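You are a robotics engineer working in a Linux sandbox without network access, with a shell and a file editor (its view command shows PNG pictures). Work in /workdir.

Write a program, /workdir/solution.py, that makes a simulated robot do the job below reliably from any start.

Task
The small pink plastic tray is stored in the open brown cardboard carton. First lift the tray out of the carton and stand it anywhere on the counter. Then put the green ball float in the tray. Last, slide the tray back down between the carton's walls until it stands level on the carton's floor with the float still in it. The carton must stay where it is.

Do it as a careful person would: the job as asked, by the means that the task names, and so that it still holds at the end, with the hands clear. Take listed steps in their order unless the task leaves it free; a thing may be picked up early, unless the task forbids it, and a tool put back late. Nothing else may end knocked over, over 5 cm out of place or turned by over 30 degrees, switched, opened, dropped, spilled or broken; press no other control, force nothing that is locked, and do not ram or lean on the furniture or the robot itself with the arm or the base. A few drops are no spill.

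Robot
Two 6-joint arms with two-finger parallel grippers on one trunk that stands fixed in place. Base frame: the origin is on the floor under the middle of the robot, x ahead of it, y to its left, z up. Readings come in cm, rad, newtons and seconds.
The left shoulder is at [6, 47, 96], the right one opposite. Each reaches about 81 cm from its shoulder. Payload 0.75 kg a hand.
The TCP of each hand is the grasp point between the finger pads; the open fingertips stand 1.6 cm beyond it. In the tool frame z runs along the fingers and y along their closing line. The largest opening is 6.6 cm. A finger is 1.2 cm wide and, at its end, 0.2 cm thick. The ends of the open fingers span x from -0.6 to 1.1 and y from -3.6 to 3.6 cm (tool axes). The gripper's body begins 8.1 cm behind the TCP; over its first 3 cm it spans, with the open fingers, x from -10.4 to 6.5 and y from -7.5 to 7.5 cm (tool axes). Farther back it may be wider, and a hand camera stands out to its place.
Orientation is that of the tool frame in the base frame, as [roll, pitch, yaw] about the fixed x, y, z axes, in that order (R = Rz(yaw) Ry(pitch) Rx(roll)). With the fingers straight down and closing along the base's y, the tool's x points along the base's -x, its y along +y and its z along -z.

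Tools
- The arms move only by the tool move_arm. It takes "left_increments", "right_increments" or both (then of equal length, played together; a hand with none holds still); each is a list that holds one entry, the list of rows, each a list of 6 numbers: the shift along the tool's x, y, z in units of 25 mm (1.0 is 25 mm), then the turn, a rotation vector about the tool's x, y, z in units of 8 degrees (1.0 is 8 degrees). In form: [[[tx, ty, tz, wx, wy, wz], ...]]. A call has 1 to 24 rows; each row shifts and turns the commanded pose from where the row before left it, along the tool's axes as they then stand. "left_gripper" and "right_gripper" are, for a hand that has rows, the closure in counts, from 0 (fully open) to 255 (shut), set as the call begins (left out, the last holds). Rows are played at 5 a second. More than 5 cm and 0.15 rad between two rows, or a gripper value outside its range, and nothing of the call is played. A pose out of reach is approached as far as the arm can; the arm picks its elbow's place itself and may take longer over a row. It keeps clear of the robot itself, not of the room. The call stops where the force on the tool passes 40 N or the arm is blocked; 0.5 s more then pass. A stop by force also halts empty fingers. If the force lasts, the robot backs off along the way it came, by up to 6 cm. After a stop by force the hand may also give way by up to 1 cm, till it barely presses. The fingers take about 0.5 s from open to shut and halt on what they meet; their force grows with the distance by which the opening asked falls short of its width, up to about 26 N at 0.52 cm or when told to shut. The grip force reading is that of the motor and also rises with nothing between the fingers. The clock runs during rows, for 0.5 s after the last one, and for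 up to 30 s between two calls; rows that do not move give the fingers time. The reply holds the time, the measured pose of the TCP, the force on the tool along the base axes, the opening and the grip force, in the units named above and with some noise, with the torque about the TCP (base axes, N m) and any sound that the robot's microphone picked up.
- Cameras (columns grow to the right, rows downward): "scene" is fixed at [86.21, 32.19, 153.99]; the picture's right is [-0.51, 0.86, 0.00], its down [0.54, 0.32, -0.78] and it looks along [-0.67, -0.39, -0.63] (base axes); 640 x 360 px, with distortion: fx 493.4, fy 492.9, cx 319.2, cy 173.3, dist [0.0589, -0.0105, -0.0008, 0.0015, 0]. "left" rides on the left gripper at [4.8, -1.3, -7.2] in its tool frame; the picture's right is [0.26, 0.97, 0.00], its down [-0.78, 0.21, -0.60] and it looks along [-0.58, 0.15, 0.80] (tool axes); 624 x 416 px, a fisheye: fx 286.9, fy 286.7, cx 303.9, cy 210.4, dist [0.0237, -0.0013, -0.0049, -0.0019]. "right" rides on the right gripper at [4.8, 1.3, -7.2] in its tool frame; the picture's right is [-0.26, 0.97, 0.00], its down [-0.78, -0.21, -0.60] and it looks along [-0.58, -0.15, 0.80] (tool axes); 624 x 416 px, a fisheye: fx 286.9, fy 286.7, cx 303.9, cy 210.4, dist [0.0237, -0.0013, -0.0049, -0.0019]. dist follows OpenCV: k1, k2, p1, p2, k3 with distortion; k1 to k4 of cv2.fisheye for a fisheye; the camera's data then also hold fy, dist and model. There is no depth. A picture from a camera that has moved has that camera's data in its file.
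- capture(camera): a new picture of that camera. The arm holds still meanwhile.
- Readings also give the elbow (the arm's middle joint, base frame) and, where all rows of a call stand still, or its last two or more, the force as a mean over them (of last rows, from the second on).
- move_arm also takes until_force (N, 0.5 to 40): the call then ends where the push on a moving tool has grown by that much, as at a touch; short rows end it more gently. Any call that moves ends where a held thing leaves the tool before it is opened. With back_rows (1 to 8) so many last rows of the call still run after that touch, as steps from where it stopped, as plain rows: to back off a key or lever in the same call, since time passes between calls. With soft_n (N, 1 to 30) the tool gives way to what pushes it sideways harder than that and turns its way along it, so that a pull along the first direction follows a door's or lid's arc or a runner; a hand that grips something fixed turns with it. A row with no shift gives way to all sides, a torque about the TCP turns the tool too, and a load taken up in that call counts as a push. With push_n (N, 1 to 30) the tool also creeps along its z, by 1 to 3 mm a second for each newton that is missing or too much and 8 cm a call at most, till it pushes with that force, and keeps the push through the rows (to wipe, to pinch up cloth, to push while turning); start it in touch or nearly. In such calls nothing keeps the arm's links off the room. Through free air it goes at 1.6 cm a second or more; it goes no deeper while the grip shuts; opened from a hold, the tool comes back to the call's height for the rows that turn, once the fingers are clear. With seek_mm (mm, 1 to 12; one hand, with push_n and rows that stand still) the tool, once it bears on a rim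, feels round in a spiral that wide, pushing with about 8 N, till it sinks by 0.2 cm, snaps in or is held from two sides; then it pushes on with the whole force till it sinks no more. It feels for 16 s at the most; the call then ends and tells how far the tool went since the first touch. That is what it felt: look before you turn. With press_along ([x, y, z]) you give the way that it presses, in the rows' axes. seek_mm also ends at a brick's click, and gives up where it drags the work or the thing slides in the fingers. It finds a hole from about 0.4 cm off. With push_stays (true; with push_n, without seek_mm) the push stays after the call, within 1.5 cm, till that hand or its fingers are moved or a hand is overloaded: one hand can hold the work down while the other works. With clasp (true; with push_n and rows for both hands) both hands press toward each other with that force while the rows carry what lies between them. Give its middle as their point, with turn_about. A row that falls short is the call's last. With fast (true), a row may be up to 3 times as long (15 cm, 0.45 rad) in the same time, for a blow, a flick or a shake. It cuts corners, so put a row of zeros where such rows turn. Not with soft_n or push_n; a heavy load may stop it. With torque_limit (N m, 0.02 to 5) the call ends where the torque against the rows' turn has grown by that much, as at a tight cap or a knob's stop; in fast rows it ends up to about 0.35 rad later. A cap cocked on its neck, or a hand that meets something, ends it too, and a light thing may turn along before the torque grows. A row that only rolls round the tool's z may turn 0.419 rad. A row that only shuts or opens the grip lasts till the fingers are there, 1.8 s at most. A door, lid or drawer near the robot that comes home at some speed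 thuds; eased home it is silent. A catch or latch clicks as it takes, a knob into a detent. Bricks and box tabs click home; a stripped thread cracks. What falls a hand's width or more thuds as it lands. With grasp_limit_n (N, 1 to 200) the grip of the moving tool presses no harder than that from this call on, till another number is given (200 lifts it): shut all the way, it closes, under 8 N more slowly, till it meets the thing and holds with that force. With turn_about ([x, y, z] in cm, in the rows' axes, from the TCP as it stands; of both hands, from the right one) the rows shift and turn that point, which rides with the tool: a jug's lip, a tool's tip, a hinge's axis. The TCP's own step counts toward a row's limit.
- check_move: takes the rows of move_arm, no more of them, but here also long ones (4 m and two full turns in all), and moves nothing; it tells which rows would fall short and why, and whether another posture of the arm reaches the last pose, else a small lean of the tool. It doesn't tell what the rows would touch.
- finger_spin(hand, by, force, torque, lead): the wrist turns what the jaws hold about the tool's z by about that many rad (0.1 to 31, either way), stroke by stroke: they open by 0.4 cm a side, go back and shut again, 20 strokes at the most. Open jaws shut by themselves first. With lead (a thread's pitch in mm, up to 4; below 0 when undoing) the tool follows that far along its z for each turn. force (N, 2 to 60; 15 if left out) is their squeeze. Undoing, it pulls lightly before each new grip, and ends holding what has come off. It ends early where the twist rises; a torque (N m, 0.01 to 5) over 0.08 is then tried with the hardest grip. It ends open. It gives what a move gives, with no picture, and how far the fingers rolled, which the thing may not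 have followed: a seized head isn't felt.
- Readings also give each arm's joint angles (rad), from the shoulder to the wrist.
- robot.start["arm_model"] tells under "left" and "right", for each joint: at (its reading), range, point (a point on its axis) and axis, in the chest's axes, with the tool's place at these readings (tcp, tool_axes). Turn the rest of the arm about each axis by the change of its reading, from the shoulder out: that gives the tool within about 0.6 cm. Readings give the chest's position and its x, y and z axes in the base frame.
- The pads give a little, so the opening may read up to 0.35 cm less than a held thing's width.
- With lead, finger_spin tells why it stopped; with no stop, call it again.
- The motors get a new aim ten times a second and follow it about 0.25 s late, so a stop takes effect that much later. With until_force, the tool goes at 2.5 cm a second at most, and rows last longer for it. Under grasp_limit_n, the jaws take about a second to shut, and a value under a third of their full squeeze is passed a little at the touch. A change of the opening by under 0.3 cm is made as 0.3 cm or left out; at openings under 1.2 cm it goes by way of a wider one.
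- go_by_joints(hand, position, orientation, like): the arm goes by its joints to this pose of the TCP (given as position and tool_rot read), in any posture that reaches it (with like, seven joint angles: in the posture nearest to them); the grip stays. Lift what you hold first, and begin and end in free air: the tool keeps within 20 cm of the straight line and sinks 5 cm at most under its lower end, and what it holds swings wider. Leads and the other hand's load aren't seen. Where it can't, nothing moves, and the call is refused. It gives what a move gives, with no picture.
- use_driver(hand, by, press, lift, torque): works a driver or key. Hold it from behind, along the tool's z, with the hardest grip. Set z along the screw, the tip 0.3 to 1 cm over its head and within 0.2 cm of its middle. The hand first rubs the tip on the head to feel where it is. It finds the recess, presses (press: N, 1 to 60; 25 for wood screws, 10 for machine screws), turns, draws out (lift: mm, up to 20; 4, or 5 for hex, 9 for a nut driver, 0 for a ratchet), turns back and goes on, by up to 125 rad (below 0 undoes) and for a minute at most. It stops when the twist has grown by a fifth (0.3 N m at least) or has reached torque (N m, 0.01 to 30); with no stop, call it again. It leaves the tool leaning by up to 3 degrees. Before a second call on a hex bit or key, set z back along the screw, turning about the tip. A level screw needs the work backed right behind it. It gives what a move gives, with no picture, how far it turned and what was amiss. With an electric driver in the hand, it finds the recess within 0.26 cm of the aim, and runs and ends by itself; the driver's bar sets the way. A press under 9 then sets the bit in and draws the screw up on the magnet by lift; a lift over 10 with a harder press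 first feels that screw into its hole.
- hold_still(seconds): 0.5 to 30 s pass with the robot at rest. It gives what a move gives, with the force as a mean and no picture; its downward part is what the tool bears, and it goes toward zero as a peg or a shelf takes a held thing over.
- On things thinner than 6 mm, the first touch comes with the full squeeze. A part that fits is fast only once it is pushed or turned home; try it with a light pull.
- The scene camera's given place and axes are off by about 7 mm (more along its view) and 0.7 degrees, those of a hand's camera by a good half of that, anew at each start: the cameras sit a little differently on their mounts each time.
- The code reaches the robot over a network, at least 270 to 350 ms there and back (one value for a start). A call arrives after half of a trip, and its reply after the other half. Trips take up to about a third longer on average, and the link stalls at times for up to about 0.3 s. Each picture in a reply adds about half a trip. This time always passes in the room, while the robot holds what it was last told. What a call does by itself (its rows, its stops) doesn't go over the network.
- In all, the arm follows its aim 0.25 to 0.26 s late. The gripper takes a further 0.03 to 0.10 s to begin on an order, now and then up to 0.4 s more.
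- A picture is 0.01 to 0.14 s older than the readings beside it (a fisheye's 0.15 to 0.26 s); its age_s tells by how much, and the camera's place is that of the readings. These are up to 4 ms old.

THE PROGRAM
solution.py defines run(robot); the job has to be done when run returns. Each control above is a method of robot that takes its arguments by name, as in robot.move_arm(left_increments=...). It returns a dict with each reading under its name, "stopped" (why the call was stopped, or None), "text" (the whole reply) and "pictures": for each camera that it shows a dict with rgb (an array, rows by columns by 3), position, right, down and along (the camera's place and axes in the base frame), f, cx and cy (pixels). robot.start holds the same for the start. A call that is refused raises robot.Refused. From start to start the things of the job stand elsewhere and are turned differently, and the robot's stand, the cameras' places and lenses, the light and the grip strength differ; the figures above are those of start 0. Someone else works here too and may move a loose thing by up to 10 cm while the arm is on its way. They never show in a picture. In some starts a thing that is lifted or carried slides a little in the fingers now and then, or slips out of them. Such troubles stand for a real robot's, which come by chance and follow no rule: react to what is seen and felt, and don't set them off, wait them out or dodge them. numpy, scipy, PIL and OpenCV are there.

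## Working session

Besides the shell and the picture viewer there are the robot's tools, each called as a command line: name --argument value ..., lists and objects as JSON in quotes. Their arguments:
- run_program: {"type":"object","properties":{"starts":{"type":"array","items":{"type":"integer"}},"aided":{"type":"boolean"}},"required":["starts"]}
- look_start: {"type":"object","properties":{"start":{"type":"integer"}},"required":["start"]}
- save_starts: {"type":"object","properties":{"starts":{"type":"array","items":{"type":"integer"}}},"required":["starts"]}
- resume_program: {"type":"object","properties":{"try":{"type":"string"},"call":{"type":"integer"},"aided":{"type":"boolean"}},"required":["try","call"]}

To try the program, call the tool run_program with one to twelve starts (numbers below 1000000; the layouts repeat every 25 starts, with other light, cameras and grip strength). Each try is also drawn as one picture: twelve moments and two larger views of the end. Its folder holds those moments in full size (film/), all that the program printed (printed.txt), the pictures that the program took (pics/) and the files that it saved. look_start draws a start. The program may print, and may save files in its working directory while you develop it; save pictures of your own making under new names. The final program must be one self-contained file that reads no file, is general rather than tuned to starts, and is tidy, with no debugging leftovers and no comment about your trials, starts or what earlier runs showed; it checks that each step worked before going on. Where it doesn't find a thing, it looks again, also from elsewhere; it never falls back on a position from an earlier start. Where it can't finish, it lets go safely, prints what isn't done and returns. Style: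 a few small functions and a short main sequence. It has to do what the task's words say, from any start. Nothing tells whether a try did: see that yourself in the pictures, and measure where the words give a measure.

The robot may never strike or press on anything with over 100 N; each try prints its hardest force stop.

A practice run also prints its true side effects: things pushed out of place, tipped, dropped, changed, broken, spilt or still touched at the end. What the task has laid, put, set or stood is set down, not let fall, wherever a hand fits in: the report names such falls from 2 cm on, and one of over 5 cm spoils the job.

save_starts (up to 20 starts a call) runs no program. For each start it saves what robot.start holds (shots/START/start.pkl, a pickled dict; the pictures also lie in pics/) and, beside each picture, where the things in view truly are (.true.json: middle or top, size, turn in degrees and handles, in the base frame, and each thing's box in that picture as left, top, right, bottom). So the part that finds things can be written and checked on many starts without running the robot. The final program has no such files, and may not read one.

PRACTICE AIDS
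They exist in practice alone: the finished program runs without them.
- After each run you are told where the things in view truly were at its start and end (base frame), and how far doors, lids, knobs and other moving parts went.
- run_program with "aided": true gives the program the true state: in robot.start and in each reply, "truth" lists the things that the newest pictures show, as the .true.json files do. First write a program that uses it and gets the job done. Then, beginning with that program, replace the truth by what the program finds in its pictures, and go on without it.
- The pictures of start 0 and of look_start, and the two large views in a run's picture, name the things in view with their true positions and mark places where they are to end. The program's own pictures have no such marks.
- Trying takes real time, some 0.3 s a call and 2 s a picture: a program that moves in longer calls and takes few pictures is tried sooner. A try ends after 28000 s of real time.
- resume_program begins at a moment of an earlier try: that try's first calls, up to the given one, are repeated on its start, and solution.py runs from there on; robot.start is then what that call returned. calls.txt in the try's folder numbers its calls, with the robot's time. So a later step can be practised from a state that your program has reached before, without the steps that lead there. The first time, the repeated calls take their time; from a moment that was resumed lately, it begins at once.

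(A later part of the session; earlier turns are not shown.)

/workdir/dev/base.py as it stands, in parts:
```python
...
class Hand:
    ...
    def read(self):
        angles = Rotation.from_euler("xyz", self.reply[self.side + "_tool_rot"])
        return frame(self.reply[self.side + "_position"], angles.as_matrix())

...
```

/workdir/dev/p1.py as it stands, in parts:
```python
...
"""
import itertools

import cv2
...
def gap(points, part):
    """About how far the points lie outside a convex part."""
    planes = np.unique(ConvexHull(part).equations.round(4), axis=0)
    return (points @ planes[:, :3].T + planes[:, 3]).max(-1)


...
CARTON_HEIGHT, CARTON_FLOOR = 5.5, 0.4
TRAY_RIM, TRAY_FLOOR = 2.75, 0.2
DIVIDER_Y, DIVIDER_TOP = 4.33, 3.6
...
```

```bash
cd /workdir/dev; cat p3.py p4.py; cat harness.py
```

```text
# -------------------------------------------------------- cameras and arms

class Trouble(Exception):
    """A step did not come out as it should."""


class Eye:
    """A camera, and what its pictures have told about the error of its readings."""

    def __init__(self, robot, name):
        self.robot, self.name, self.load = robot, name, {}
        self.mount = self.read_mount = np.eye(4)
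        self.offset, self.twist = np.zeros(3), np.eye(3)
        self.slack = [1] * 3 + [0.01] * 3

    @property
    def pose(self):
        return frame(self.read[:3, 3] + self.offset, self.read[:3, :3] @ self.twist)

    def learn(self, pose):
        self.offset, self.twist = pose[:3, 3] - self.read[:3, 3], self.read[:3, :3].T @ pose[:3, :3]

    def capture(self):
        view = View(self.robot.capture(camera=self.name)["pictures"][self.name])
        self.read = view.pose @ inv(self.read_mount)
        return view

    def fingers(self):
        return []


class Hand(Eye):
    """An arm with its camera. load holds the poses, in the tool frame, of what it carries."""

    def __init__(self, robot, name):
        super().__init__(robot, name)
        self.note(robot.start)
        self.command, self.play, self.calibrated = self.read, np.zeros(7), False
        self.mount = self.read_mount = inv(self.read) @ View(robot.start["pictures"][name]).pose
        self.slack = [0.7] * 3 + [0.05] * 3
        self.arm = {key: np.array(value) for key, value in robot.start["arm_model"][name].items()}
        shoulder, elbow, wrist = self.arm["point"][[1, 3, 5]]
        self.shoulder = shoulder + robot.start["chest position"]
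        self.span, self.length = norm(elbow - shoulder) + norm(wrist - elbow), norm(self.arm["tcp"] - wrist)
        self.home = frame(self.shoulder * [1, 0.65, 1] + [26, 0, 16], leaning(0, 0))

    def note(self, reply):
        angles = Rotation.from_euler("xyz", reply[self.name + "_tool_rot"])
        self.read = frame(reply[self.name + "_position"], angles.as_matrix())
        self.opening, self.joints = reply[self.name + "_grip_width"], np.array(reply[self.name + "_joint angles"])

    @property
    def held(self):
        return next(iter(self.load), None)

    @property
    def grasp(self):
        return self.load.get(self.held, np.eye(4))

    def fingers(self):
        return finger_pair(FINGER_TIP, self.opening) + finger_pair(FINGER_ROOT, self.opening)

    def calibrate(self):
        """Finds the camera's true place on the hand from the fingers' outlines."""
        poses, matched, expected = fit(self.capture(), np.eye(4), {"rig": self.mount, "fingers": np.eye(4)},
                                       {"rig": [0.4] * 3 + [0.007] * 3}, "fingers", self.fingers()[:2],
                                       lambda _: self.fingers()[2:], (35, 20, 10, 5, 3, 3))
        self.calibrated = matched > 0.7 * expected
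        if self.calibrated:
            self.mount = poses["rig"]

    def spare(self, poses):
        """How much farther the arm could stretch at these poses."""
        wrists = poses[..., :3, 3] - self.offset - self.length * poses[..., :3, :3] @ self.twist[2]
        return self.span - norm(wrists - self.shoulder, axis=-1)

    def within_reach(self, pose):
        """The pose, leaned away from the shoulder as far as it takes to get there."""
        axis = np.cross(pose[:3, 2], pose[:3, 3] - self.shoulder)
        for _ in range(70):
            if self.spare(pose) < 0.4:
                pose = nudge(pose, np.r_[0, 0, 0, 0.01 * axis / norm(axis)])
        return pose

    def jacobian(self, joints):
        pose, hinges = np.eye(4), []
        for axis, point, angle in zip(self.arm["axis"], self.arm["point"], joints - self.arm["at"]):
            hinges.append((pose[:3, :3] @ axis, place(pose, point)))
            pose = pose @ nudge(frame(point), np.r_[0, 0, 0, axis * angle]) @ frame(-point)
        return np.array([np.r_[np.cross(axis, place(pose, self.arm["tcp"]) - point), axis] for axis, point in hinges]).T

    def send(self, rows, **options):
        """Plays the rows, and tells whether they ran to their end."""
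        reply = self.robot.move_arm(**{self.name + "_increments": [rows]}, **options)
        self.note(reply)
        if reply["stopped"]:
            self.command, self.play = self.read, np.zeros(7)
        if self.load and self.opening < 0.4 * WIDTH[self.held]:
            name, self.load = self.held, {}
            raise Trouble(f"the {name} slipped out of the fingers")
        return not reply["stopped"]

    def grip(self, opening, **options):
        counts = round(255 * (1 - opening / FULL_OPENING))
        self.send([[0] * 6] * 4, **{self.name + "_gripper": counts}, **options)

    def move(self, goal, pace):
        """A straight move, with each joint's command leading by what its friction holds back."""
        step = step_between(self.pose, self.within_reach(goal))
        count = int(np.clip(np.ceil(max(norm(step[:3]) / pace, norm(step[3:]) / 0.08)), 2, 24))
        joints, path, weight = self.joints, [self.command], np.array([1, 1, 1, 20, 20, 20])
        lead = self.jacobian(joints) @ self.play
        for i in range(1, count + 1):
            jacobian = self.jacobian(joints)
            weighted = jacobian.T * weight ** 2
            turns = np.linalg.solve(weighted @ jacobian + 0.5 * np.eye(7), weighted @ step / count)
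            joints = joints + turns
            self.play = (self.play + (10 * turns).clip(-JOINT_PLAY, JOINT_PLAY)).clip(-JOINT_PLAY, JOINT_PLAY)
            path.append(nudge(path[0], step * i / count + jacobian @ self.play - lead))
        self.command = path[-1]
        legs = [inv(a) @ b for a, b in zip(path, path[1:])]
        return self.send([[*(leg[:3, 3] / 2.5), *(np.degrees(rotvec(leg[:3, :3])) / 8)] for leg in legs])

    def go(self, goal, pace=2.0, runs=2):
        """Moves to the goal. Near full stretch friction alone can trip the force stop, so a stop is tried again."""
        for _ in range(7):
            runs -= self.move(goal, pace)
            miss, pace = norm((self.pose - goal)[:3, 3]), 1.0
            if miss < 0.35 or not runs:
                break
        if miss > 1.8:
            raise Trouble(f"the {self.name} hand is blocked")


class Bench:
    """The cameras and hands, and where the things and the counter's edge were last seen."""

    def __init__(self, robot):
        self.scene, self.left, self.right = Eye(robot, "scene"), Hand(robot, "left"), Hand(robot, "right")
        self.hands, self.things, self.edge = (self.right, self.left), {}, None

    def look(self, eye, radius=15):
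        """Takes a picture, brings all poses up to date, and returns the names of the things seen."""
        self.view, seen = eye.capture(), set()
        poses = {**self.things, "rig": eye.pose}
        for name in SHAPES:
            poses.update({n: poses["rig"] @ pose for n, pose in eye.load.items() if n not in seen})
            found = locate(self.view, eye, poses, name, radius)
            if found:
                poses, seen = found, seen | {name}
        eye.learn(poses.pop("rig"))
        eye.load = {name: inv(eye.pose) @ poses[name] for name in eye.load}
        self.things = poses
        return seen

    def ball_in_tray(self):
        x, y, z = (inv(self.things["tray"]) @ self.things["ball"])[:3, 3]
        return abs(x) < 2 and -6 < y < DIVIDER_Y - 1 and z < TRAY_FLOOR + BALL_RADIUS + 0.9

    def tray_in_carton(self):
        pose = inv(self.things["carton"]) @ self.things["tray"]
        return (abs(pose[:3, 3] - [0, 0, CARTON_FLOOR]) < [3, 2, 0.8]).all() and tilt(pose) < 5

    def tray_on_counter(self):
        pose = inv(self.things["carton"]) @ self.things["tray"]
        return (abs(pose[:2, 3]) > [8, 10]).any() and pose[2, 3] < 1.5 and tilt(pose) < 8


# ---------------------------------------------------------------- planning

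def clearance(poses, opening, things, load):
    """The least gap between the things and a hand with its load, for each of the hand's poses."""
    parts = finger_pair(FINGER_TIP, opening) + finger_pair(FINGER_ROOT, opening) + PALM
    parts += [place(pose, BULK[name]) for name, pose in load.items()]
    skins = [place(pose, SKIN[name]) for name, pose in things.items() if name not in load]
    points = (np.vstack([[0, 0, 0], *skins]) - poses[:, None, :3, 3]) @ poses[:, :3, :3]
    return np.min([gap(points, part).min(1) for part in parts], 0)


def risk(hand, poses, opening, things, load):
    """Grows as the arm nears its full stretch and as the hand nears a thing; 1 is at the limit."""
    return np.exp(-hand.spare(poses) / 3) + np.exp(-clearance(poses, opening, things, load) / 0.35)


def tray_grips(tray):
    """Ways to pinch the divider, the one with the longest reach first."""
    forward = 0 if abs(heading(tray)) < 90 else 180
    return np.array([tray @ frame([0, DIVIDER_Y, 2.2], turn("z", forward)) @ frame([x, 0, 0], leaning(0, lean))
                     @ frame([-PAD_X, 0, -TIP_Z]) for lean in (30, 20) for x in (0, 0.7, 1.4)])


def ball_grips(hand, centre, grasp):
    """Poses of the hand that have the ball at centre, the most natural first."""
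    radial = np.degrees(np.arctan2(*(centre - hand.shoulder)[1::-1]))
    return np.array([frame(centre, leaning(radial + swing, lean)) @ frame(-grasp)
                     for lean in (30, 38, 20, 45) for swing in (0, -12, 12, -24, 24, -36, 36, -50, 50, -65, 65)])


def safest(hand, poses, opening, things, load):
    """The first of the poses that is about as safe as any, and its risk."""
    risks = risk(hand, poses, opening, things, load)
    best = np.argmax(risks < risks.min() + 0.05)
    return poses[best], risks[best]


def grip_on(bench, hand, name):
    if name == "ball":
        grips = ball_grips(hand, bench.things[name][:3, 3], BALL_GRASP)
        return safest(hand, grips, FULL_OPENING, {n: p for n, p in bench.things.items() if n != name}, {})
    grips, carton = tray_grips(bench.things[name]), {"carton": bench.things["carton"]}
    best = np.argmax(clearance(grips, OPEN[name], carton, {}).clip(None, 0.15))
    return grips[best], risk(hand, grips[[best]], OPEN[name], carton, {})[0]


def ball_into(hand, tray, carton, grasp=BALL_GRASP):
    grips = ball_grips(hand, place(tray, BALL_SEAT), grasp)
    return safest(hand, grips, RELEASE["ball"], {"tray": tray, "carton": carton}, {})


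def tray_spot(bench, hand, avoid):
    """The place on the counter, clear of the things to avoid, that both arms reach best, and its risk."""
    carton, tray = bench.things["carton"], bench.things["tray"]
    grip, forward = inv(tray) @ tray_grips(tray)[0], 180 * round(heading(tray) / 180)
    places = place(bench.edge, box(np.arange(3.5, 24, 0.5), np.arange(-26, 26, 0.5), [0]))
    spots = np.concatenate([np.tile(frame(rotation=turn("z", forward + yaw)), (len(places), 1, 1))
                            for yaw in range(-40, 21, 10)])
    spots[:, :3, 3] = np.tile(places, (7, 1))
    rim = np.einsum("nij,kj->nki", spots[:, :3, :3], TRAY_OUTLINE) + spots[:, None, :3, 3]
    risks = np.exp((0.8 - place(inv(bench.edge), rim)[..., 0].min(1)) / 0.4)
    for name in avoid:
        risks += np.exp((ROOM[name] - gap(rim, place(bench.things[name], BULK[name])).min(1)) / 0.4)
    risks += sum(np.exp(-arm.spare(spots @ grip) / 3) for arm in {hand, bench.left})
    risks += 0.005 * norm(spots[:, :3, 3] - tray[:3, 3], axis=1)
    filling = np.exp(-bench.right.spare(spots @ frame(BALL_SEAT, leaning(forward + 50, 45))) / 3)
    best = np.inf, None
    for i in np.argsort(risks + filling)[:300]:
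        if risks[i] + filling[i] < best[0]:
            total = risks[i] + np.exp(-clearance((spots[i] @ grip)[None], OPEN["tray"], {"carton": carton}, {})[0] / 0.35)
            if total + filling[i] < best[0]:
                best = min(best, (total + ball_into(bench.right, spots[i], carton)[1], spots[i]), key=lambda b: b[0])
    return best[::-1]


# ------------------------------------------------------------------- moves

def travel(bench, hand, goal):
    """Rises if need be, then crosses to the goal, or to above it, on the lowest way that clears everything."""
    for floor in np.arange(COUNTER, COUNTER + 30, 0.5):
        start, end = (raised(pose, max(0, floor - pose[2, 3])) for pose in (hand.pose, goal))
        way = np.array([nudge(start, share * step_between(start, end)) for share in np.linspace(0, 1, 25)])
        if clearance(way, hand.opening, bench.things, hand.load).min() > HEADROOM:
            break
    if start[2, 3] > hand.pose[2, 3] + 0.3:
        hand.go(start, pace=1.5)
    hand.go(end)


def park(bench, hand):
    travel(bench, hand, hand.home)
    if not hand.calibrated:
        hand.calibrate()


def survey(bench):
    """Looks from one place after another until every thing has been seen."""
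    missing = set(SHAPES) - bench.look(bench.scene, np.inf) - set(bench.right.load)
    for hand in bench.hands:
        if not hand.load:
            park(bench, hand)
    places = [pose[:2, 3] for name, pose in bench.things.items() if name in missing or name == "carton"]
    for x, y in places[::-1] + [(x, y) for x in (45, 60) for y in (-10, 10, -30, 30, -50, 50)]:
        hand = bench.right if y < 0 and not bench.right.load else bench.left
        view = frame([x - 8, y, COUNTER + 18], leaning(0, 0))
        if missing and hand.spare(view) > -12:
            travel(bench, hand, view)
            missing -= bench.look(hand, np.inf)
            park(bench, hand)
    if missing:
        raise Trouble(f"the {' and the '.join(sorted(missing))} cannot be found")


def approach(bench, hand, base, choose):
    """Brings the hand to the pose that choose() names, keeping it true to the base thing by looking.

    An empty hand comes in along its fingers, and a load straight down.
    """
    for _ in range(4):
        goal, danger = choose()
        if danger > 6:
            raise Trouble(f"the {hand.name} hand has no room or reach at the {base}")
        way, legs = (np.array([0, 0, 1]), [2.5, 1.2, -0.3]) if hand.load else (-goal[:3, 2], [9, 3.5, 0])
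        relation = inv(bench.things[base]) @ goal @ hand.grasp
        travel(bench, hand, frame(way * legs.pop(0)) @ goal)
        for tries in range(6):
            if base not in bench.look(hand) and base != "carton":
                raise Trouble(f"the {base} is not where it was")
            goal = bench.things[base] @ relation @ inv(hand.grasp)
            miss = step_between(hand.within_reach(goal), hand.pose)
            distance = miss[:3] @ way
            aside = norm(miss[:3] - distance * way) + 4 * norm(miss[3:5] * (distance > 5)) + 4 * abs(miss[5])
            if aside > 3:
                hand.go(frame(way * max(0, 6 - distance)) @ hand.pose)
                break
            if aside > 0.45 + 0.1 * tries:
                hand.go(frame(way * distance) @ goal)
                continue
            hand.go(frame(way * legs.pop(0)) @ goal, pace=1.0, runs=1 if hand.load and not legs else 2)
            if not legs:
                return
    raise Trouble(f"the {hand.name} hand does not settle at the {base}")


def pick_up(bench, hand, name):
    hand.grip(OPEN[name])
    approach(bench, hand, name, lambda: grip_on(bench, hand, name))
    hand.grip(0, grasp_limit_n=SQUEEZE[name])
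    if not 0.5 * WIDTH[name] < hand.opening < WIDTH[name] + 0.4:
        raise Trouble(f"the fingers missed the {name}")
    names = [name] + ["ball"] * int(name == "tray" and bench.ball_in_tray())
    hand.load, hand.origin = {n: inv(hand.pose) @ bench.things[n] for n in names}, hand.pose
    hand.go(raised(hand.pose, 2), pace=0.8, runs=1)
    bench.look(hand)


def let_go(bench, hand):
    """Opens, draws back along the fingers, and looks at what is left there."""
    name, opening = hand.held, RELEASE.get(hand.held, hand.opening + 1.3)
    bench.things.update({n: hand.pose @ pose for n, pose in hand.load.items()})
    hand.load = {}
    hand.grip(min(opening, FULL_OPENING))
    hand.go(hand.pose @ frame([0, 0, -7]), pace=1.2, runs=1)
    hand.grip(FULL_OPENING if name != "tray" else 4)
    return bench.look(hand)


# ------------------------------------------------------------------- steps

def best_hand(bench, name):
    """The hand whose job the thing is, unless only the other reaches it."""
    usual, other = bench.hands if name == "ball" else bench.hands[::-1]
    return usual if other.load or grip_on(bench, usual, name)[1] < max(3, grip_on(bench, other, name)[1]) else other


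def find_edge(bench):
    hand, carton = bench.left, bench.things["carton"]
    travel(bench, hand, frame([min(31, carton[0, 3] - 8), carton[1, 3] + 3, COUNTER + 18], leaning(0, 0)))
    if "carton" not in bench.look(hand):
        raise Trouble("the carton is not where it was")
    bench.edge = counter_edge(bench.view, hand, bench.things["carton"])


def take_ball_aside(bench, spot):
    """Takes the ball off the tray's spot, and keeps hold of it there on the counter."""
    hand, aside = bench.right, bench.things["ball"].copy()
    aside[1, 3] = spot[1, 3] - 24
    park(bench, bench.left)
    pick_up(bench, hand, "ball")
    goal = frame(aside[:3, 3], hand.pose[:3, :3]) @ frame(-hand.grasp[:3, 3])
    travel(bench, hand, raised(goal, 1))
    hand.go(goal, pace=0.8, runs=1)
    hand.origin = goal


def stand_tray(bench):
    if bench.edge is None:
        find_edge(bench)
    hand = best_hand(bench, "tray")
    spot, danger = tray_spot(bench, hand, ["carton"])
    if not bench.right.load and not bench.ball_in_tray():
        clear_spot, clear_danger = tray_spot(bench, hand, ["carton", "ball"])
        if clear_danger < danger + 0.5 or hand is bench.right:
            spot = clear_spot
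        else:
            take_ball_aside(bench, spot)
    pick_up(bench, hand, "tray")
    approach(bench, hand, "carton", lambda: (spot @ inv(hand.grasp), 0))
    if "tray" not in let_go(bench, hand) or not bench.tray_on_counter():
        raise Trouble("the tray does not stand on the counter")
    park(bench, hand)


def fill_tray(bench):
    hand = bench.right if bench.right.load else best_hand(bench, "ball")
    if not hand.load:
        pick_up(bench, hand, "ball")
    approach(bench, hand, "tray",
             lambda: ball_into(hand, bench.things["tray"], bench.things["carton"], hand.grasp[:3, 3]))
    if not let_go(bench, hand) >= {"tray", "ball"} or not bench.ball_in_tray():
        raise Trouble("the ball is not seen in the tray")
    park(bench, hand)


def return_tray(bench):
    hand = bench.left

    def seat():
        carton = bench.things["carton"]
        if abs(heading(inv(carton) @ bench.things["tray"])) > 90:
            carton = carton @ HALF_TURN
        poses = np.array([carton @ frame([x, -0.1, CARTON_FLOOR]) @ inv(hand.grasp) for x in (0, 0.6, 1.2, -0.6)])
        return safest(hand, poses, RELEASE["tray"], bench.things, hand.load)

    pick_up(bench, hand, "tray")
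    approach(bench, hand, "carton", seat)
    if let_go(bench, hand) != set(SHAPES) or not (bench.tray_in_carton() and bench.ball_in_tray()):
        raise Trouble("the tray is not seen level in the carton with the ball in it")
    park(bench, hand)


def tray_is_ready(bench):
    """Whether the tray stands on the counter where the ball can be put in."""
    return bench.tray_on_counter() and ball_into(bench.right, bench.things["tray"], bench.things["carton"])[1] < 3


def free_hands(bench):
    """Puts back whatever is still held, and takes the hands away from the things."""
    for hand in bench.hands[::-1]:
        try:
            if hand.load:
                travel(bench, hand, raised(hand.origin, 1))
                hand.go(hand.origin, pace=1.0, runs=1)
            if hand.pose[2, 3] < COUNTER + 12:
                let_go(bench, hand)
            park(bench, hand)
        except Trouble as trouble:
            print(f"While freeing the hands: {trouble}.")


def run(robot):
    bench = Bench(robot)
    for _ in range(ROUNDS):
        try:
            survey(bench)
            if not bench.ball_in_tray():
                if not tray_is_ready(bench):
                    stand_tray(bench)
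                fill_tray(bench)
            if best_hand(bench, "tray") is not bench.left:
                stand_tray(bench)
            return_tray(bench)
            print("Done: the tray stands in the carton with the ball in it.")
            return
        except Trouble as trouble:
            print(f"Trouble: {trouble}.")
            free_hands(bench)
    print("Not done: the tray is not back in the carton with the ball in it.")


# ---- development harness
import pickle as _pk, time as _tm, traceback as _tb, builtins as _bi
np.set_printoptions(precision=2, suppress=True, linewidth=220)
_LOG, _LOOKS, _TRUTH, _OUT = [], [], {}, []
def _say(*a): _OUT.append(' '.join(str(x) for x in a))
def print(*a): _say('>>>', *a); _bi.print('[%d]' % len(_LOG), *a)
class _Spy:
    def __init__(s, r): s.r, s.start, s.Refused = r, r.start, r.Refused; s.note(r.start)
    def note(s, rep):
        if rep.get('truth'): _TRUTH.clear()
        for t in rep.get('truth') or []:
            _TRUTH[{'pink desk tray': 'tray', 'ball float': 'ball', 'open line carton': 'carton'}.get(t['name'], t['name'])] = t
    def __getattr__(s, n):
        def call(**k):
            rep = getattr(s.r, n)(**k); s.note(rep)
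            _LOG.append((n, k, {a: b for a, b in rep.items() if a != 'pictures'}))
            if rep.get('stopped'): print('STOPPED', rep['stopped'][:110])
            extra = [l for l in rep['text'].split('\n') if not l.startswith(('time', 'left', 'right', 'chest', 'taken', 'stop'))]
            if extra: print('TEXT', extra)
            return rep
        return call
_run, _look, _go, _grip, _fit, _SH = run, Bench.look, Hand.go, Hand.grip, fit, []
def fit(*a):
    r = _fit(*a); _SH.append((a[4], r[1], r[2])); return r
def _look2(b, eye, radius=15):
    before = dict(things=dict(b.things), offset=eye.offset, twist=eye.twist, mount=eye.mount, read_mount=eye.read_mount, load=dict(eye.load), opening=getattr(eye, 'opening', None), name=eye.name, radius=radius)
    _SH.clear(); seen = _look(b, eye, radius); _LOOKS.append(dict(call=len(_LOG), before=before, things=dict(b.things), rig=eye.pose, seen=seen, truth=dict(_TRUTH)))
    _say('[%d] look' % len(_LOG), eye.name, 'off', eye.offset, np.degrees(rotvec(eye.twist)).round(1), 'edge', None if b.edge is None else (inv(b.things['carton']) @ b.edge)[0, 3].round(1))
    for n in SHAPES:
        sh = [s[1:] for s in _SH if s[0] == n]; line = '      %-6s %s %s' % (n, 'seen' if n in seen else '----', sh[:2] + ([len(sh), max(sh[2:])] if sh[2:] else []))
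        if n in seen and 'carton' in b.things:
            p = inv(b.things['carton']) @ b.things[n]; c = place(p, [0, 0, 1.8 * (n == 'tray')])
            if n == 'carton': line += ' %s %.1f' % (b.things[n][:3, 3], heading(b.things[n]))
            else: line += ' %s' % c + (' yaw %.1f tilt %.1f' % (heading(p), tilt(p)) if n == 'tray' else '')
            if n in eye.load: line += ' inhand %s %s' % (eye.load[n][:3, 3], np.degrees(rotvec(eye.load[n][:3, :3] @ (leaning(0, 30) if n == 'tray' else eye.load[n][:3, :3].T))).round(1))
            if n != 'carton' and n in _TRUTH and _C: line += '  ERR %s' % (c - np.array(_TRUTH[n]['centre']) + _C[0]) + (' true yaw %s tilt %s' % (_TRUTH[n]['yaw'] + 90, _TRUTH[n]['tilt']) if n == 'tray' else '')
        if 'carton' in _TRUTH: _C[:] = [np.array([*_TRUTH['carton']['centre'][:2], 92])]
        _say(line)
    return seen
_C = []
def _go2(h, goal, pace=2.0, runs=2):
    n = len(_LOG)
    try: _go(h, goal, pace, runs)
    finally: _say('[%d] go %s x%d' % (len(_LOG), h.name, len(_LOG) - n), goal[:3, 3], 'az %.0f lean %.0f' % (np.degrees(np.arctan2(goal[1, 2], goal[0, 2])), 180 - tilt(goal)), 'err', (h.pose - goal)[:3, 3], 'spare %.1f' % h.spare(goal), 'open', h.opening)
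def _grip2(h, o, **k):
    try: _grip(h, o, **k)
    finally: _say('[%d] grip' % len(_LOG), h.name, o, '->', h.opening)
Bench.look, Hand.go, Hand.grip = _look2, _go2, _grip2
def _wrap(n):
    f = globals()[n]
    def g(*a): _say('==', n, *[x for x in a if isinstance(x, str)]); return f(*a)
    globals()[n] = g
for _n in 'survey stand_tray fill_tray return_tray take_ball_aside free_hands pick_up let_go approach'.split(): _wrap(_n)
def run(robot):
    t0 = _tm.process_time()
    try: _run(_Spy(robot))
    except Exception: print(_tb.format_exc())
    _say('cpu', round(_tm.process_time() - t0, 1)); open('trace.txt', 'w').write('\n'.join(_OUT) + '\n')
    _pk.dump(dict(start={k: v for k, v in robot.start.items() if k != 'pictures'}, log=_LOG, looks=_LOOKS), open('log.pkl', 'wb'))
```

```bash
cd /workdir/dev; cat t_plan.py; cat layouts.py | head -40; cat replay.py; cat /workdir/runs/006_start1/trace.txt | head -230
```

```text
import time
for f in ('p1','p2','p3','p4'): exec(open(f+'.py').read())
from replay import *; from layouts import layouts
np.set_printoptions(precision=1,suppress=True,linewidth=220); LY=layouts()
B=Bench(Fake('../runs/005_start0'))
for i,(E,c,b) in enumerate(LY):
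    B.things={'carton':frame([*c,92]),'tray':frame([*c,92.4]),'ball':frame([*b,94.1])}; B.edge=frame([E-.4,c[1],92]); out=[]
    for avoid in (('carton','ball'),('carton',)):
        t=time.time(); s,r=tray_spot(B,B.left,avoid); g=tray_grips(s)[0]; p,rr=ball_into(B.right,s,B.things['carton']); rim=place(s,TRAY_OUTLINE)
        out.append(f"| {r:.2f} {s[:2,3]} yaw {heading(s):.0f} edge {rim[:,0].min()-E+.4:.1f} gap {gap(rim,place(B.things['carton'],BULK['carton'])).min():.1f} L {B.left.spare(g):.1f} R {B.right.spare(p):.1f} az {np.degrees(np.arctan2(p[1,2],p[0,2])):.0f} lean {180-tilt(p):.0f} cl {clearance(p[None],4.9,{'tray':s,'carton':B.things['carton']},{})[0]:.1f} t{time.time()-t:.1f}")
    p,r=grip_on(B,B.right,'ball'); g,r2=grip_on(B,B.left,'tray')
    print(i,c,*out,'| ball %.2f %.0f tray %.2f %.1f %.0f'%(r,180-tilt(p),r2,(g-tray_grips(B.things['tray'])[0])[0,3],180-tilt(g)))
import json
def layouts():
    out=[]
    for i in range(25):
        T={}
        for c in ('scene','left','right'):
            for t in json.load(open(f'/workdir/shots/{i}/pics/000_{c}.true.json'))['things']: T.setdefault(t['name'],t)
        E=T['glass counter']['top'][0]-44 if 'glass counter' in T else {7:32.5,4:32.5}[i]
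        out.append((E,T['pink desk tray']['centre'][:2],T['ball float']['centre'][:2]))
    return out
import json,glob,pickle,numpy as np
from PIL import Image
def loadpic(path):
    d=json.load(open(path[:-4]+'.json')); d={k:(np.array(v) if isinstance(v,list) else v) for k,v in d.items()}; d['rgb']=np.array(Image.open(path).convert('RGB')); return d
class Fake:
    def __init__(s,run):
        s.run=run; D=pickle.load(open(run+'/log.pkl','rb')); s.D=D; s.start=dict(D['start'],pictures={c:loadpic(f'{run}/pics/000_{c}.png') for c in('left','right','scene')}); s.next=None
    def capture(s,camera): return {'pictures':{camera:loadpic(f'{s.run}/pics/{s.next:03d}_{camera}.png')}}
== survey
[1] look scene off [0.06 0.11 2.71] [ 0.3 -0.1  0.1] edge None
      carton seen [(10, 122), (117, 118), 12, (117, 118)] [44.67  5.25 92.  ] -0.6
      tray   seen [(40, 40), (40, 40), 6, (40, 40)] [-0.13 -0.24  2.03] yaw 0.1 tilt 0.1  ERR [-0.13 -0.24 -0.17] true yaw 0.0 tilt 0
      ball   seen [(55, 55), (15, 54)] [  2.59 -18.1    2.23]  ERR [-0.01 -0.4   0.13]
[2] go right x1 [ 31.99 -30.55 111.97] az 0 lean 0 err [ 0.02 -0.18  0.01] spare 13.2 open 6.59
[4] go left x1 [ 31.99  30.55 111.97] az 0 lean 0 err [-0.01  0.01 -0.04] spare 13.2 open 6.59
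== stand_tray
[7] go left x2 [ 31.     8.25 110.  ] az 0 lean 0 err [-0.05 -0.25 -0.37] spare 3.3 open 6.59
[8] look left off [-1.54 -1.32  0.05] [-0.3 -0.6  2.2] edge None
      carton seen [(147, 148)] [44.67  5.25 92.  ] -0.6
      tray   seen [(76, 76)] [-0.17 -0.05  2.37] yaw -0.5 tilt 0.4  ERR [-0.17 -0.05  0.17] true yaw 0.0 tilt 0
      ball   ---- [(0, 0), (0, 0)]
== pick_up tray
[9] grip left 1.6 -> 1.6
== approach tray
[10] go left x1 [ 39.54   9.7  104.03] az -2 lean 30 err [-0.05  0.1  -0.05] spare 10.1 open 1.6
[11] look left off [-1.28 -1.62  0.12] [-0.3  0.1  2.1] edge -22.3
      carton seen [(116, 116)] [44.67  5.25 92.  ] -0.6
      tray   seen [(118, 118)] [-0.06 -0.04  2.25] yaw -0.1 tilt 0.1  ERR [-0.06 -0.04  0.05] true yaw 0.0 tilt 0
      ball   seen [(35, 40)] [  3.23 -18.6    1.87]  ERR [ 0.63 -0.9  -0.23]
[12] go left x1 [42.38  9.61 99.17] az -1 lean 30 err [0.02 0.12 0.04] spare 11.2 open 1.6
[13] look left off [-1.23 -1.59  0.08] [-0.1  0.1  2. ] edge -22.3
      carton seen [(86, 94)] [44.67  5.25 92.  ] -0.6
      tray   seen [(69, 70)] [ 0.   -0.01  2.22] yaw -0.1 tilt 0.2  ERR [ 0.   -0.01  0.02] true yaw 0.0 tilt 0
      ball   ---- [(0, 0), (0, 0)]
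[14] go left x1 [44.19  9.58 96.11] az -1 lean 30 err [-0.   -0.07  0.1 ] spare 11.2 open 1.6
[15] grip left 0 -> 0.27
[16] go left x1 [44.29  9.42 98.23] az -1 lean 30 err [-0.11  0.   -0.52] spare 10.3 open 0.27
[17] look left off [-1.29 -1.75  0.1 ] [-0.7 -0.1  2.6] edge -22.3
      carton seen [(89, 89)] [44.67  5.25 92.  ] -0.6
      tray   seen [(58, 62)] [-0.23 -0.25  3.84] yaw 0.5 tilt 0.7 inhand [ 1.64 -4.31  3.46] [-0.1 -0.2 -0.5]  ERR [-0.23 -0.05  0.04] true yaw 0.0 tilt 1
      ball   ---- [(0, 0), (0, 0)]
== approach carton
[18] go left x1 [ 44.19   9.28 103.  ] az 1 lean 30 err [-0.07 -0.02 -0.24] spare 8.1 open 0.27
[20] go left x2 [ 28.53   8.7  103.  ] az 20 lean 30 err [-0.2  -0.01  0.  ] spare 11.9 open 0.27
[21] look left off [-1.29 -1.75  0.1 ] [-0.7 -0.1  2.6] edge -22.3
      carton ---- [(0, 35), (0, 35), 8, (0, 32)]
      tray   seen [(141, 160)] [-14.5   -0.52   8.93] yaw 19.7 tilt 0.4 inhand [ 1.57 -4.27  3.58] [ 0.7 -0.3 -0. ]  ERR [-0.2  -0.12 -0.17] true yaw 20.0 tilt 1
      ball   ---- [(4, 4), (4, 4), 3, (5, 5)]
[22] go left x1 [28.4   8.56 97.13] az 21 lean 30 err [0.09 0.06 0.12] spare 14.2 open 0.27
[23] look left off [-1.22 -1.65  0.19] [ 0.3 -0.2  1.8] edge -22.3
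      carton seen [(16, 17)] [44.67  5.25 92.  ] -0.6
      tray   seen [(140, 159)] [-14.12  -0.46   3.28] yaw 20.8 tilt 1.9 inhand [ 1.57 -4.27  3.58] [ 1. -0.  0.]  ERR [-0.12  0.04 -0.02] true yaw 21.0 tilt 1
      ball   ---- [(0, 0), (0, 0)]
[24] go left x1 [28.38  8.54 95.65] az 22 lean 30 err [0.   0.05 0.13] spare 14.3 open 0.29
== let_go
[25] grip left 1.4 -> 1.39
[26] go left x1 [ 25.13   7.28 101.87] az 22 lean 30 err [-0.12 -0.22 -0.21] spare 11.5 open 1.39
[27] grip left 4 -> 3.99
[28] look left off [-1.46 -1.52  0.14] [-0.  -0.5  1.8] edge -22.3
      carton seen [(81, 81)] [44.67  5.25 92.  ] -0.6
      tray   seen [(187, 203)] [-14.5   -0.6    1.73] yaw 21.3 tilt 0.8  ERR [-0.2  -0.   -0.07] true yaw 21.0 tilt 0
      ball   ---- [(0, 0), (0, 0), 3, (0, 0)]
[30] go left x2 [ 31.99  30.55 111.97] az 0 lean 0 err [ 0.41  0.05 -0.58] spare 12.9 open 3.99
== fill_tray
== pick_up ball
[31] grip right 6.6 -> 6.59
== approach ball
[33] go right x2 [ 44.26 -16.17 102.15] az 39 lean 30 err [0.04 0.13 0.19] spare 14.9 open 6.59
[34] look right off [-1.44 -0.51 -0.32] [-1.8 -2.1  6.3] edge -22.3
      carton seen [(77, 77)] [44.67  5.25 92.  ] -0.6
      tray   ---- [(15, 16), (15, 16)]
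      ball   seen [(95, 95)] [  2.8  -16.7    1.36]  ERR [ 0.2   1.   -0.74]
[35] go right x1 [ 43.29 -14.71 102.86] az 39 lean 30 err [ 0.06 -0.14  0.03] spare 12.3 open 6.59
[36] look right off [-1.95 -1.61  0.72] [-1.1 -2.1  6.2] edge -22.3
      carton seen [(93, 93)] [44.67  5.25 92.  ] -0.6
      tray   seen [(21, 21)] [-14.51  -0.53   1.71] yaw 22.0 tilt 0.8  ERR [-0.21  0.07 -0.09] true yaw 21.0 tilt 0
      ball   seen [(99, 99)] [  2.28 -18.08   2.74]  ERR [-0.32 -0.38  0.64]
[37] go right x1 [ 45.45 -13.92  98.26] az 39 lean 30 err [-0.16  0.19 -0.03] spare 11.9 open 6.59
[38] look right off [-1.9  -1.71  0.59] [-0.9 -2.5  6.8] edge -22.3
      carton seen [(70, 70)] [44.67  5.25 92.  ] -0.6
      tray   ---- [(0, 0), (0, 0)]
      ball   seen [(135, 136)] [  2.25 -17.99   2.47]  ERR [-0.35 -0.29  0.37]
[39] go right x1 [ 46.78 -12.73  94.96] az 39 lean 30 err [ 0.03 -0.17  0.  ] spare 11.3 open 6.59
[40] grip right 0 -> 4.05
[41] go right x1 [ 47.   -12.83  96.97] az 38 lean 30 err [-0.18  0.12 -0.3 ] spare 10.5 open 4.05
[42] look right off [-1.87 -1.7   0.59] [-0.9 -2.4  6.8] edge -22.3
      carton seen [(50, 50)] [44.67  5.25 92.  ] -0.6
      tray   ---- [(0, 0), (0, 0)]
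      ball   seen [(160, 163)] [  2.26 -18.03   4.13] inhand [0.41 0.05 0.42] [0. 0. 0.]  ERR [-0.34 -0.23  0.23]
== approach tray
[43] go right x1 [ 46.9  -12.73 101.5 ] az 39 lean 29 err [-0.06  0.05 -0.01] spare 8.4 open 4.05
[44] go right x1 [ 31.04   3.   101.5 ] az 14 lean 30 err [ 0.05 -0.19  0.25] spare 3.0 open 4.05
[45] look right off [-2.36 -1.15  0.2 ] [-2.8 -0.1  5.6] edge -22.3
      carton seen [(14, 87), (67, 80), 8, (19, 93)] [44.67  5.25 92.  ] -0.6
      tray   seen [(140, 145)] [-14.5   -0.56   1.69] yaw 20.9 tilt 0.8  ERR [-0.2   0.04 -0.11] true yaw 21.0 tilt 0
      ball   seen [(164, 164)] [-14.13  -2.03   8.79] inhand [0.39 0.03 0.44] [0. 0. 0.]  ERR [-0.53 -0.03  0.19]
[47] go right x2 [ 30.98   2.97 101.37] az 12 lean 30 err [-0.12 -0.05 -0.37] spare 3.1 open 4.05
[48] look right off [-2.37 -1.09  0.26] [-2.5  0.3  5.8] edge -22.3
      carton seen [(84, 86)] [44.67  5.25 92.  ] -0.6
      tray   seen [(137, 143)] [-14.53  -0.5    1.77] yaw 20.7 tilt 0.6  ERR [-0.23  0.1  -0.03] true yaw 21.0 tilt 0
      ball   seen [(163, 164)] [-13.84  -2.44   8.47] inhand [0.38 0.02 0.45] [0. 0. 0.]  ERR [-0.54  0.06  0.27]
[50] go right x2 [30.94  3.03 96.06] az 12 lean 30 err [-0.06  0.03  0.16] spare 5.0 open 4.05
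[51] look right off [-2.39 -1.15  0.16] [-2.5  0.6  6.4] edge -22.3
      carton seen [(41, 52), (41, 52)] [44.67  5.25 92.  ] -0.6
      tray   seen [(123, 139)] [-14.51  -0.54   1.76] yaw 20.6 tilt 0.5  ERR [-0.21  0.06 -0.04] true yaw 21.0 tilt 0
      ball   seen [(124, 163), (128, 164)] [-13.73  -2.43   3.49] inhand [ 0.29 -0.03  0.53] [0. 0. 0.]  ERR [-0.33 -0.03  0.19]
[52] go right x1 [30.81  3.   94.58] az 12 lean 30 err [0.05 0.19 0.7 ] spare 5.5 open 4.07
== let_go
[53] grip right 4.9 -> 4.85
[54] go right x1 [ 27.29   2.34 100.63] az 12 lean 30 err [-0.07  0.14 -0.14] spare 5.2 open 4.85
[55] grip right 6.6 -> 6.55
[56] look right off [-2.54 -0.94  0.23] [-2.4  0.6  6.1] edge -22.3
      carton seen [(119, 124)] [44.67  5.25 92.  ] -0.6
      tray   seen [(174, 193)] [-14.66  -0.5    1.8 ] yaw 19.7 tilt 0.7  ERR [-0.26  0.2   0.  ] true yaw 20.0 tilt 0
      ball   seen [(100, 104)] [-13.8   -2.21   2.74]  ERR [-0.3   0.09  0.24]
[58] go right x2 [ 31.99 -30.55 111.97] az 0 lean 0 err [-0.04 -0.17 -0.23] spare 11.5 open 6.55
== return_tray
== pick_up tray
[59] grip left 1.6 -> 1.6
== approach tray
[61] go left x2 [ 23.73   7.4  103.42] az 18 lean 31 err [-0.12 -0.05 -0.18] spare 11.6 open 1.6
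[62] look left off [-1.38 -1.54  0.26] [-0.1 -0.1  1.8] edge -22.3
      carton seen [(63, 64)] [44.67  5.25 92.  ] -0.6
      tray   seen [(165, 179)] [-14.6   -0.68   1.82] yaw 20.4 tilt 0.3  ERR [-0.2   0.02  0.02] true yaw 20.0 tilt 0
      ball   seen [(95, 100)] [-13.81  -2.38   2.83]  ERR [-0.31 -0.08  0.33]
[63] go left x1 [26.4   8.06 98.72] az 19 lean 30 err [0.1  0.14 0.08] spare 13.7 open 1.6
[64] look left off [-1.45 -1.81  0.3 ] [-0.8 -0.2  1.6] edge -22.3
      carton seen [(36, 36)] [44.67  5.25 92.  ] -0.6
      tray   seen [(156, 179)] [-14.62  -0.83   1.82] yaw 21.3 tilt 0.7  ERR [-0.22 -0.13  0.02] true yaw 20.0 tilt 0
      ball   seen [(67, 80), (66, 79), 3, (64, 77)] [-13.86  -2.51   2.86]  ERR [-0.36 -0.21  0.36]
[65] go left x1 [28.    8.4  95.76] az 22 lean 30 err [-0.05 -0.06  0.02] spare 14.8 open 1.6
[66] grip left 0 -> 0.27
[67] go left x1 [27.97  8.37 97.68] az 21 lean 31 err [-0.07 -0.14 -0.1 ] spare 14.2 open 0.27
[68] look left off [-1.45 -1.81  0.3 ] [-0.8 -0.2  1.6] edge -22.3
      carton ---- [(11, 11), (11, 11), 8, (13, 18)]
      tray   seen [(132, 152)] [-14.68  -0.88   3.72] yaw 20.8 tilt 0.5 inhand [ 1.36 -4.26  3.48] [0.9 0.8 0.1]  ERR [-0.28 -0.18  0.02] true yaw 20.0 tilt 1
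      ball   seen [(36, 51), (39, 53)] [-12.17  -3.39   3.85] inhand [-0.88 -7.49  2.51] [0. 0. 0.]  ERR [ 1.33 -0.99 -0.55]
== approach carton
[69] go left x1 [ 27.93   8.25 103.  ] az 22 lean 30 err [ 0.   -0.15 -0.03] spare 11.5 open 0.27
[70] go left x1 [ 44.07   9.37 103.  ] az 1 lean 31 err [-0.03 -0.   -0.13] spare 8.5 open 0.27
[71] look left off [-1.31 -1.77  0.36] [-0.6 -0.1  2.2] edge -22.3
      carton seen [(29, 30)] [44.67  5.25 92.  ] -0.6
      tray   seen [(132, 152)] [ 0.09 -0.11  9.02] yaw -0.9 tilt 1.3 inhand [ 1.38 -4.26  3.48] [1.4 1.  0.2]  ERR [-0.11 -0.11  0.22] true yaw 0.0 tilt 1
      ball   seen [(37, 52), (36, 52)] [ 1.9  -3.77  8.91] inhand [-1.08 -7.9   2.91] [0. 0. 0.]  ERR [ 1.5  -1.87 -0.59]
[72] go left x1 [44.03  9.34 97.38] az 2 lean 31 err [-0.02  0.18  0.02] spare 10.8 open 0.27
[73] look left off [-1.23 -1.67  0.13] [-0.2  0.   2.2] edge -22.3
      carton seen [(85, 85)] [44.67  5.25 92.  ] -0.6
      tray   seen [(44, 47)] [0.09 0.14 3.26] yaw 0.4 tilt 0.0 inhand [ 1.33 -4.28  3.45] [ 0.7  1.  -0.3]  ERR [-0.01  0.04  0.06] true yaw 0.0 tilt 1
      ball   seen [(37, 48), (37, 47)] [ 2.13 -3.69  2.98] inhand [-1.2  -8.11  3.13] [0. 0. 0.]  ERR [ 1.83 -1.89 -0.92]
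[74] go left x1 [44.07  9.39 95.79] az 1 lean 31 err [ 0.06 -0.02  0.25] spare 11.4 open 0.27
== let_go
[75] grip left 1.4 -> 1.39
[76] go left x1 [ 40.49   9.3  102.04] az 1 lean 31 err [-0.06 -0.16 -0.39] spare 10.8 open 1.39
[77] grip left 4 -> 3.99
[78] look left off [-1.28 -1.59  0.13] [-0.2 -0.1  2.2] edge -22.3
      carton seen [(120, 130)] [44.67  5.25 92.  ] -0.6
      tray   seen [(93, 99)] [ 0.06 -0.22  2.24] yaw 0.2 tilt 0.3  ERR [-0.04 -0.02  0.04] true yaw 0.0 tilt 0
      ball   seen [(41, 79), (69, 81)] [ 0.27 -2.12  3.15]  ERR [-0.13 -0.02  0.25]
[80] go left x2 [ 31.99  30.55 111.97] az 0 lean 0 err [ 0.04  0.08 -0.26] spare 13.2 open 3.99
>>> Done: the tray stands in the carton with the ball in it.
cpu 19.0
```

```bash
cd /workdir/dev; python - <<'E'
import re
s=open('p1.py').read()
s=s.replace('''    planes = np.unique(ConvexHull(part).equations.round(4), axis=0)
    return (points @ planes[:, :3].T + planes[:, 3]).max(-1)
''','''    planes, flat = np.unique(ConvexHull(part).equations.round(4), axis=0), points.reshape(-1, 3)
    return functools.reduce(np.maximum, (flat @ plane[:3] + plane[3] for plane in planes)).reshape(points.shape[:-1])
''').replace('import itertools\n','import functools\nimport itertools\n').replace('TRAY_RIM, TRAY_FLOOR = 2.75, 0.2','TRAY_RIM, TRAY_FLOOR = 2.75, 0.4')
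open('p1.py','w').write(s)
E
/usr/bin/time -v python t_plan.py 2>&1 | egrep -v '^\s+(Swaps|File|Socket|Signals|Page|Exit|Vol|Inv|Major|Minor|Average)'
```

```text
bash: line 62: /usr/bin/time: No such file or directory
```

```bash
cd /workdir/dev; (cat t_plan.py; echo "import resource; print(resource.getrusage(resource.RUSAGE_SELF).ru_maxrss/1e3,'MB')") > /tmp/t.py; PYTHONPATH=. python /tmp/t.py
```

```text
Traceback (most recent call last):
  File "/tmp/t.py", line 2, in <module>
    for f in ('p1','p2','p3','p4'): exec(open(f+'.py').read())
                                    ~~~~^^^^^^^^^^^^^^^^^^^^^^
  File "<string>", line 10, in <module>
ModuleNotFoundError: No module named 'cv2'
```

```bash
cd /workdir/dev; echo "$PYTHONPATH"; (cat t_plan.py; echo "import resource; print(resource.getrusage(resource.RUSAGE_SELF).ru_maxrss/1e3,'MB')") > t_tmp.py; python t_tmp.py
```

```text
0 [45.9, 12.0] | 0.63 [42.1 -5. ] yaw 0 edge 2.0 gap 2.5 L 3.9 R 9.8 az -2 lean 30 cl 0.7 t0.6 | 0.61 [42.6 -5. ] yaw 0 edge 2.5 gap 2.5 L 3.7 R 9.5 az -2 lean 30 cl 0.7 t0.6 | ball 0.03 38 tray 0.31 0.0 30
1 [45.9, 7.0] | 0.23 [33.6 -1.5] yaw 0 edge 3.5 gap 3.5 L 10.3 R 9.7 az -7 lean 30 cl 0.9 t1.8 | 0.23 [33.6 -1.5] yaw 0 edge 3.5 gap 3.5 L 10.3 R 9.7 az -7 lean 30 cl 0.9 t1.4 | ball 0.02 30 tray 0.32 0.0 30
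2 [49.9, 12.0] | 0.34 [38.6 -0.5] yaw 10 edge 2.4 gap 3.0 L 7.8 R 8.4 az 4 lean 30 cl 0.8 t1.8 | 0.34 [38.6 -0.5] yaw 10 edge 2.4 gap 3.0 L 7.8 R 8.4 az 4 lean 30 cl 0.8 t1.4 | ball 0.06 45 tray 0.32 0.0 30
3 [50.3, 2.0] | 0.35 [38.1 -1.5] yaw 0 edge 3.0 gap 3.4 L 8.6 R 9.6 az 4 lean 30 cl 0.6 t1.8 | 0.35 [38.1 -1.5] yaw 0 edge 3.0 gap 3.4 L 8.6 R 9.6 az 4 lean 30 cl 0.6 t1.5 | ball 0.03 30 tray 0.49 0.0 30
4 [40.1, 12.0] | 0.42 [39.1 -6. ] yaw -10 edge 2.9 gap 3.1 L 5.4 R 10.3 az -15 lean 30 cl 0.8 t0.8 | 0.41 [39.1 -6. ] yaw -10 edge 2.9 gap 3.1 L 5.4 R 10.3 az -15 lean 30 cl 0.8 t0.8 | ball 0.04 30 tray 0.30 0.0 30
5 [42.9, 12.0] | 1.94 [55.6  3. ] yaw 10 edge 14.4 gap 2.9 L 1.4 R 2.5 az 20 lean 45 cl 0.2 t1.9 | 0.61 [42.6 -5. ] yaw 0 edge 2.5 gap 2.5 L 3.7 R 9.5 az -2 lean 30 cl 0.7 t0.6 | ball 0.03 38 tray 0.30 0.0 30
6 [45.9, 12.0] | 2.48 [57.6  2.5] yaw 0 edge 17.5 gap 3.0 L 0.7 R 1.7 az 19 lean 45 cl 0.0 t1.8 | 0.61 [42.6 -5. ] yaw 0 edge 2.5 gap 2.5 L 3.7 R 9.5 az -2 lean 30 cl 0.7 t0.6 | ball 0.03 38 tray 0.31 0.0 30
7 [42.1, 12.0] | 0.62 [36.6 -5.5] yaw 0 edge 1.5 gap 3.0 L 5.7 R 11.3 az 2 lean 20 cl 0.7 t0.6 | 0.41 [39.1 -6. ] yaw -10 edge 2.9 gap 3.1 L 5.4 R 10.3 az -15 lean 30 cl 0.8 t0.9 | ball 0.05 30 tray 0.30 0.0 30
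8 [44.1, 12.0] | 0.61 [42.6 -5. ] yaw 0 edge 2.5 gap 2.5 L 3.7 R 9.5 az -2 lean 30 cl 0.7 t0.7 | 0.61 [42.6 -5. ] yaw 0 edge 2.5 gap 2.5 L 3.7 R 9.5 az -2 lean 30 cl 0.7 t0.5 | ball 0.05 45 tray 0.31 0.0 30
9 [37.0, 17.0] | 0.56 [36.6 -1. ] yaw 0 edge 1.5 gap 3.5 L 9.6 R 7.8 az -10 lean 30 cl 0.8 t0.6 | 0.34 [39.1 -1. ] yaw 10 edge 2.9 gap 3.1 L 7.2 R 8.5 az 3 lean 30 cl 0.9 t1.3 | ball 0.05 38 tray 0.30 0.0 30
10 [38.9, 7.0] | 0.57 [ 34.1 -10.5] yaw -10 edge 2.9 gap 2.6 L 3.4 R 16.4 az -14 lean 30 cl 0.7 t1.1 | 0.57 [ 34.1 -10.5] yaw -10 edge 2.9 gap 2.6 L 3.4 R 16.4 az -14 lean 30 cl 0.7 t1.0 | ball 0.01 30 tray 0.31 0.0 30
11 [44.5, 7.0] | 2.93 [57.6  2. ] yaw 0 edge 17.5 gap 4.4 L 0.3 R 0.9 az 30 lean 38 cl -0.1 t1.9 | 1.38 [42.1 -9.5] yaw 0 edge 2.0 gap 2.0 L 0.0 R 12.8 az -5 lean 30 cl 0.8 t1.3 | ball 0.02 30 tray 0.32 0.0 30
12 [46.9, 7.0] | 1.34 [42.1 -9.5] yaw 0 edge 2.0 gap 2.0 L 0.0 R 12.8 az -5 lean 30 cl 0.8 t0.6 | 1.34 [42.1 -9.5] yaw 0 edge 2.0 gap 2.0 L 0.0 R 12.8 az -5 lean 30 cl 0.8 t0.3 | ball 0.05 38 tray 0.33 0.0 30
13 [44.0, 12.0] | 0.41 [39.1 -6. ] yaw -10 edge 2.9 gap 3.1 L 5.4 R 10.3 az -15 lean 30 cl 0.8 t0.9 | 0.41 [39.1 -6. ] yaw -10 edge 2.9 gap 3.1 L 5.4 R 10.3 az -15 lean 30 cl 0.8 t1.0 | ball 0.05 38 tray 0.31 0.0 30
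14 [36.2, 12.0] | 1.06 [50.1  5. ] yaw 20 edge 13.0 gap 3.1 L 5.0 R 4.5 az 24 lean 45 cl 0.3 t1.8 | 0.52 [39.1 -5.5] yaw -10 edge 2.9 gap 2.6 L 5.9 R 9.9 az -15 lean 30 cl 0.8 t1.5 | ball 0.03 30 tray 0.30 0.0 30
15 [37.2, 12.0] | 1.19 [50.6  4. ] yaw 10 edge 14.4 gap 3.6 L 5.3 R 3.2 az 23 lean 38 cl 0.3 t1.8 | 0.44 [38.6 -6.5] yaw -10 edge 2.4 gap 3.6 L 5.2 R 10.9 az -15 lean 30 cl 0.8 t1.2 | ball 0.02 30 tray 0.30 0.0 30
16 [36.5, 17.0] | 0.59 [36.6 -1. ] yaw 0 edge 1.5 gap 3.5 L 9.6 R 7.8 az -10 lean 30 cl 0.8 t0.7 | 0.34 [39.1 -1. ] yaw 10 edge 2.9 gap 3.1 L 7.2 R 8.5 az 3 lean 30 cl 0.9 t1.4 | ball 0.06 38 tray 0.30 0.0 30
17 [48.0, 12.0] | 0.77 [42.1 -5.5] yaw 0 edge 2.0 gap 3.0 L 3.5 R 10.1 az -2 lean 30 cl 0.7 t0.5 | 0.60 [42.6 -5. ] yaw 0 edge 2.5 gap 2.5 L 3.7 R 9.5 az -2 lean 30 cl 0.7 t0.6 | ball 0.06 38 tray 0.31 0.0 30
18 [49.5, 12.0] | 0.35 [38.6 -1.5] yaw 10 edge 2.4 gap 2.8 L 7.0 R 9.1 az 3 lean 30 cl 0.9 t1.8 | 0.35 [38.6 -1.5] yaw 10 edge 2.4 gap 2.8 L 7.0 R 9.1 az 3 lean 30 cl 0.9 t1.5 | ball 0.09 38 tray 0.32 0.0 30
19 [46.4, 12.0] | 0.61 [42.6 -5. ] yaw 0 edge 2.5 gap 2.5 L 3.7 R 9.5 az -2 lean 30 cl 0.7 t0.7 | 0.61 [42.6 -5. ] yaw 0 edge 2.5 gap 2.5 L 3.7 R 9.5 az -2 lean 30 cl 0.7 t0.6 | ball 0.06 45 tray 0.31 0.0 30
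20 [41.1, 12.0] | 1.67 [54.6  3.5] yaw 10 edge 13.4 gap 3.7 L 2.4 R 2.8 az 21 lean 45 cl 0.2 t1.9 | 0.61 [42.6 -5. ] yaw 0 edge 2.5 gap 2.5 L 3.7 R 9.5 az -2 lean 30 cl 0.7 t0.9 | ball 0.05 30 tray 0.30 0.0 30
21 [45.9, 12.0] | 0.25 [33.6 -1.5] yaw 0 edge 3.5 gap 3.5 L 10.3 R 9.7 az -7 lean 30 cl 0.9 t1.8 | 0.25 [33.6 -1.5] yaw 0 edge 3.5 gap 3.5 L 10.3 R 9.7 az -7 lean 30 cl 0.9 t1.5 | ball 0.06 38 tray 0.31 0.0 30
22 [44.9, 7.0] | 3.20 [56.6  0. ] yaw -10 edge 15.4 gap 2.4 L 0.2 R -1.3 az 6 lean 30 cl 0.2 t1.8 | 1.38 [42.1 -9.5] yaw 0 edge 2.0 gap 2.0 L 0.0 R 12.8 az -5 lean 30 cl 0.8 t1.1 | ball 0.02 30 tray 0.32 0.0 30
23 [38.3, 7.0] | 1.21 [50.6  0.5] yaw 0 edge 15.5 gap 3.6 L 3.8 R 3.4 az 22 lean 30 cl 0.2 t1.8 | 1.21 [50.6  0.5] yaw 0 edge 15.5 gap 3.6 L 3.8 R 3.4 az 22 lean 30 cl 0.2 t1.6 | ball 0.00 30 tray 0.31 0.0 30
24 [48.8, 12.0] | 0.66 [42.1 -5. ] yaw 0 edge 2.0 gap 2.5 L 3.9 R 9.8 az -2 lean 30 cl 0.7 t0.6 | 0.60 [42.6 -5. ] yaw 0 edge 2.5 gap 2.5 L 3.7 R 9.5 az -2 lean 30 cl 0.7 t0.8 | ball 0.06 38 tray 0.31 0.0 30
166.02 MB
```

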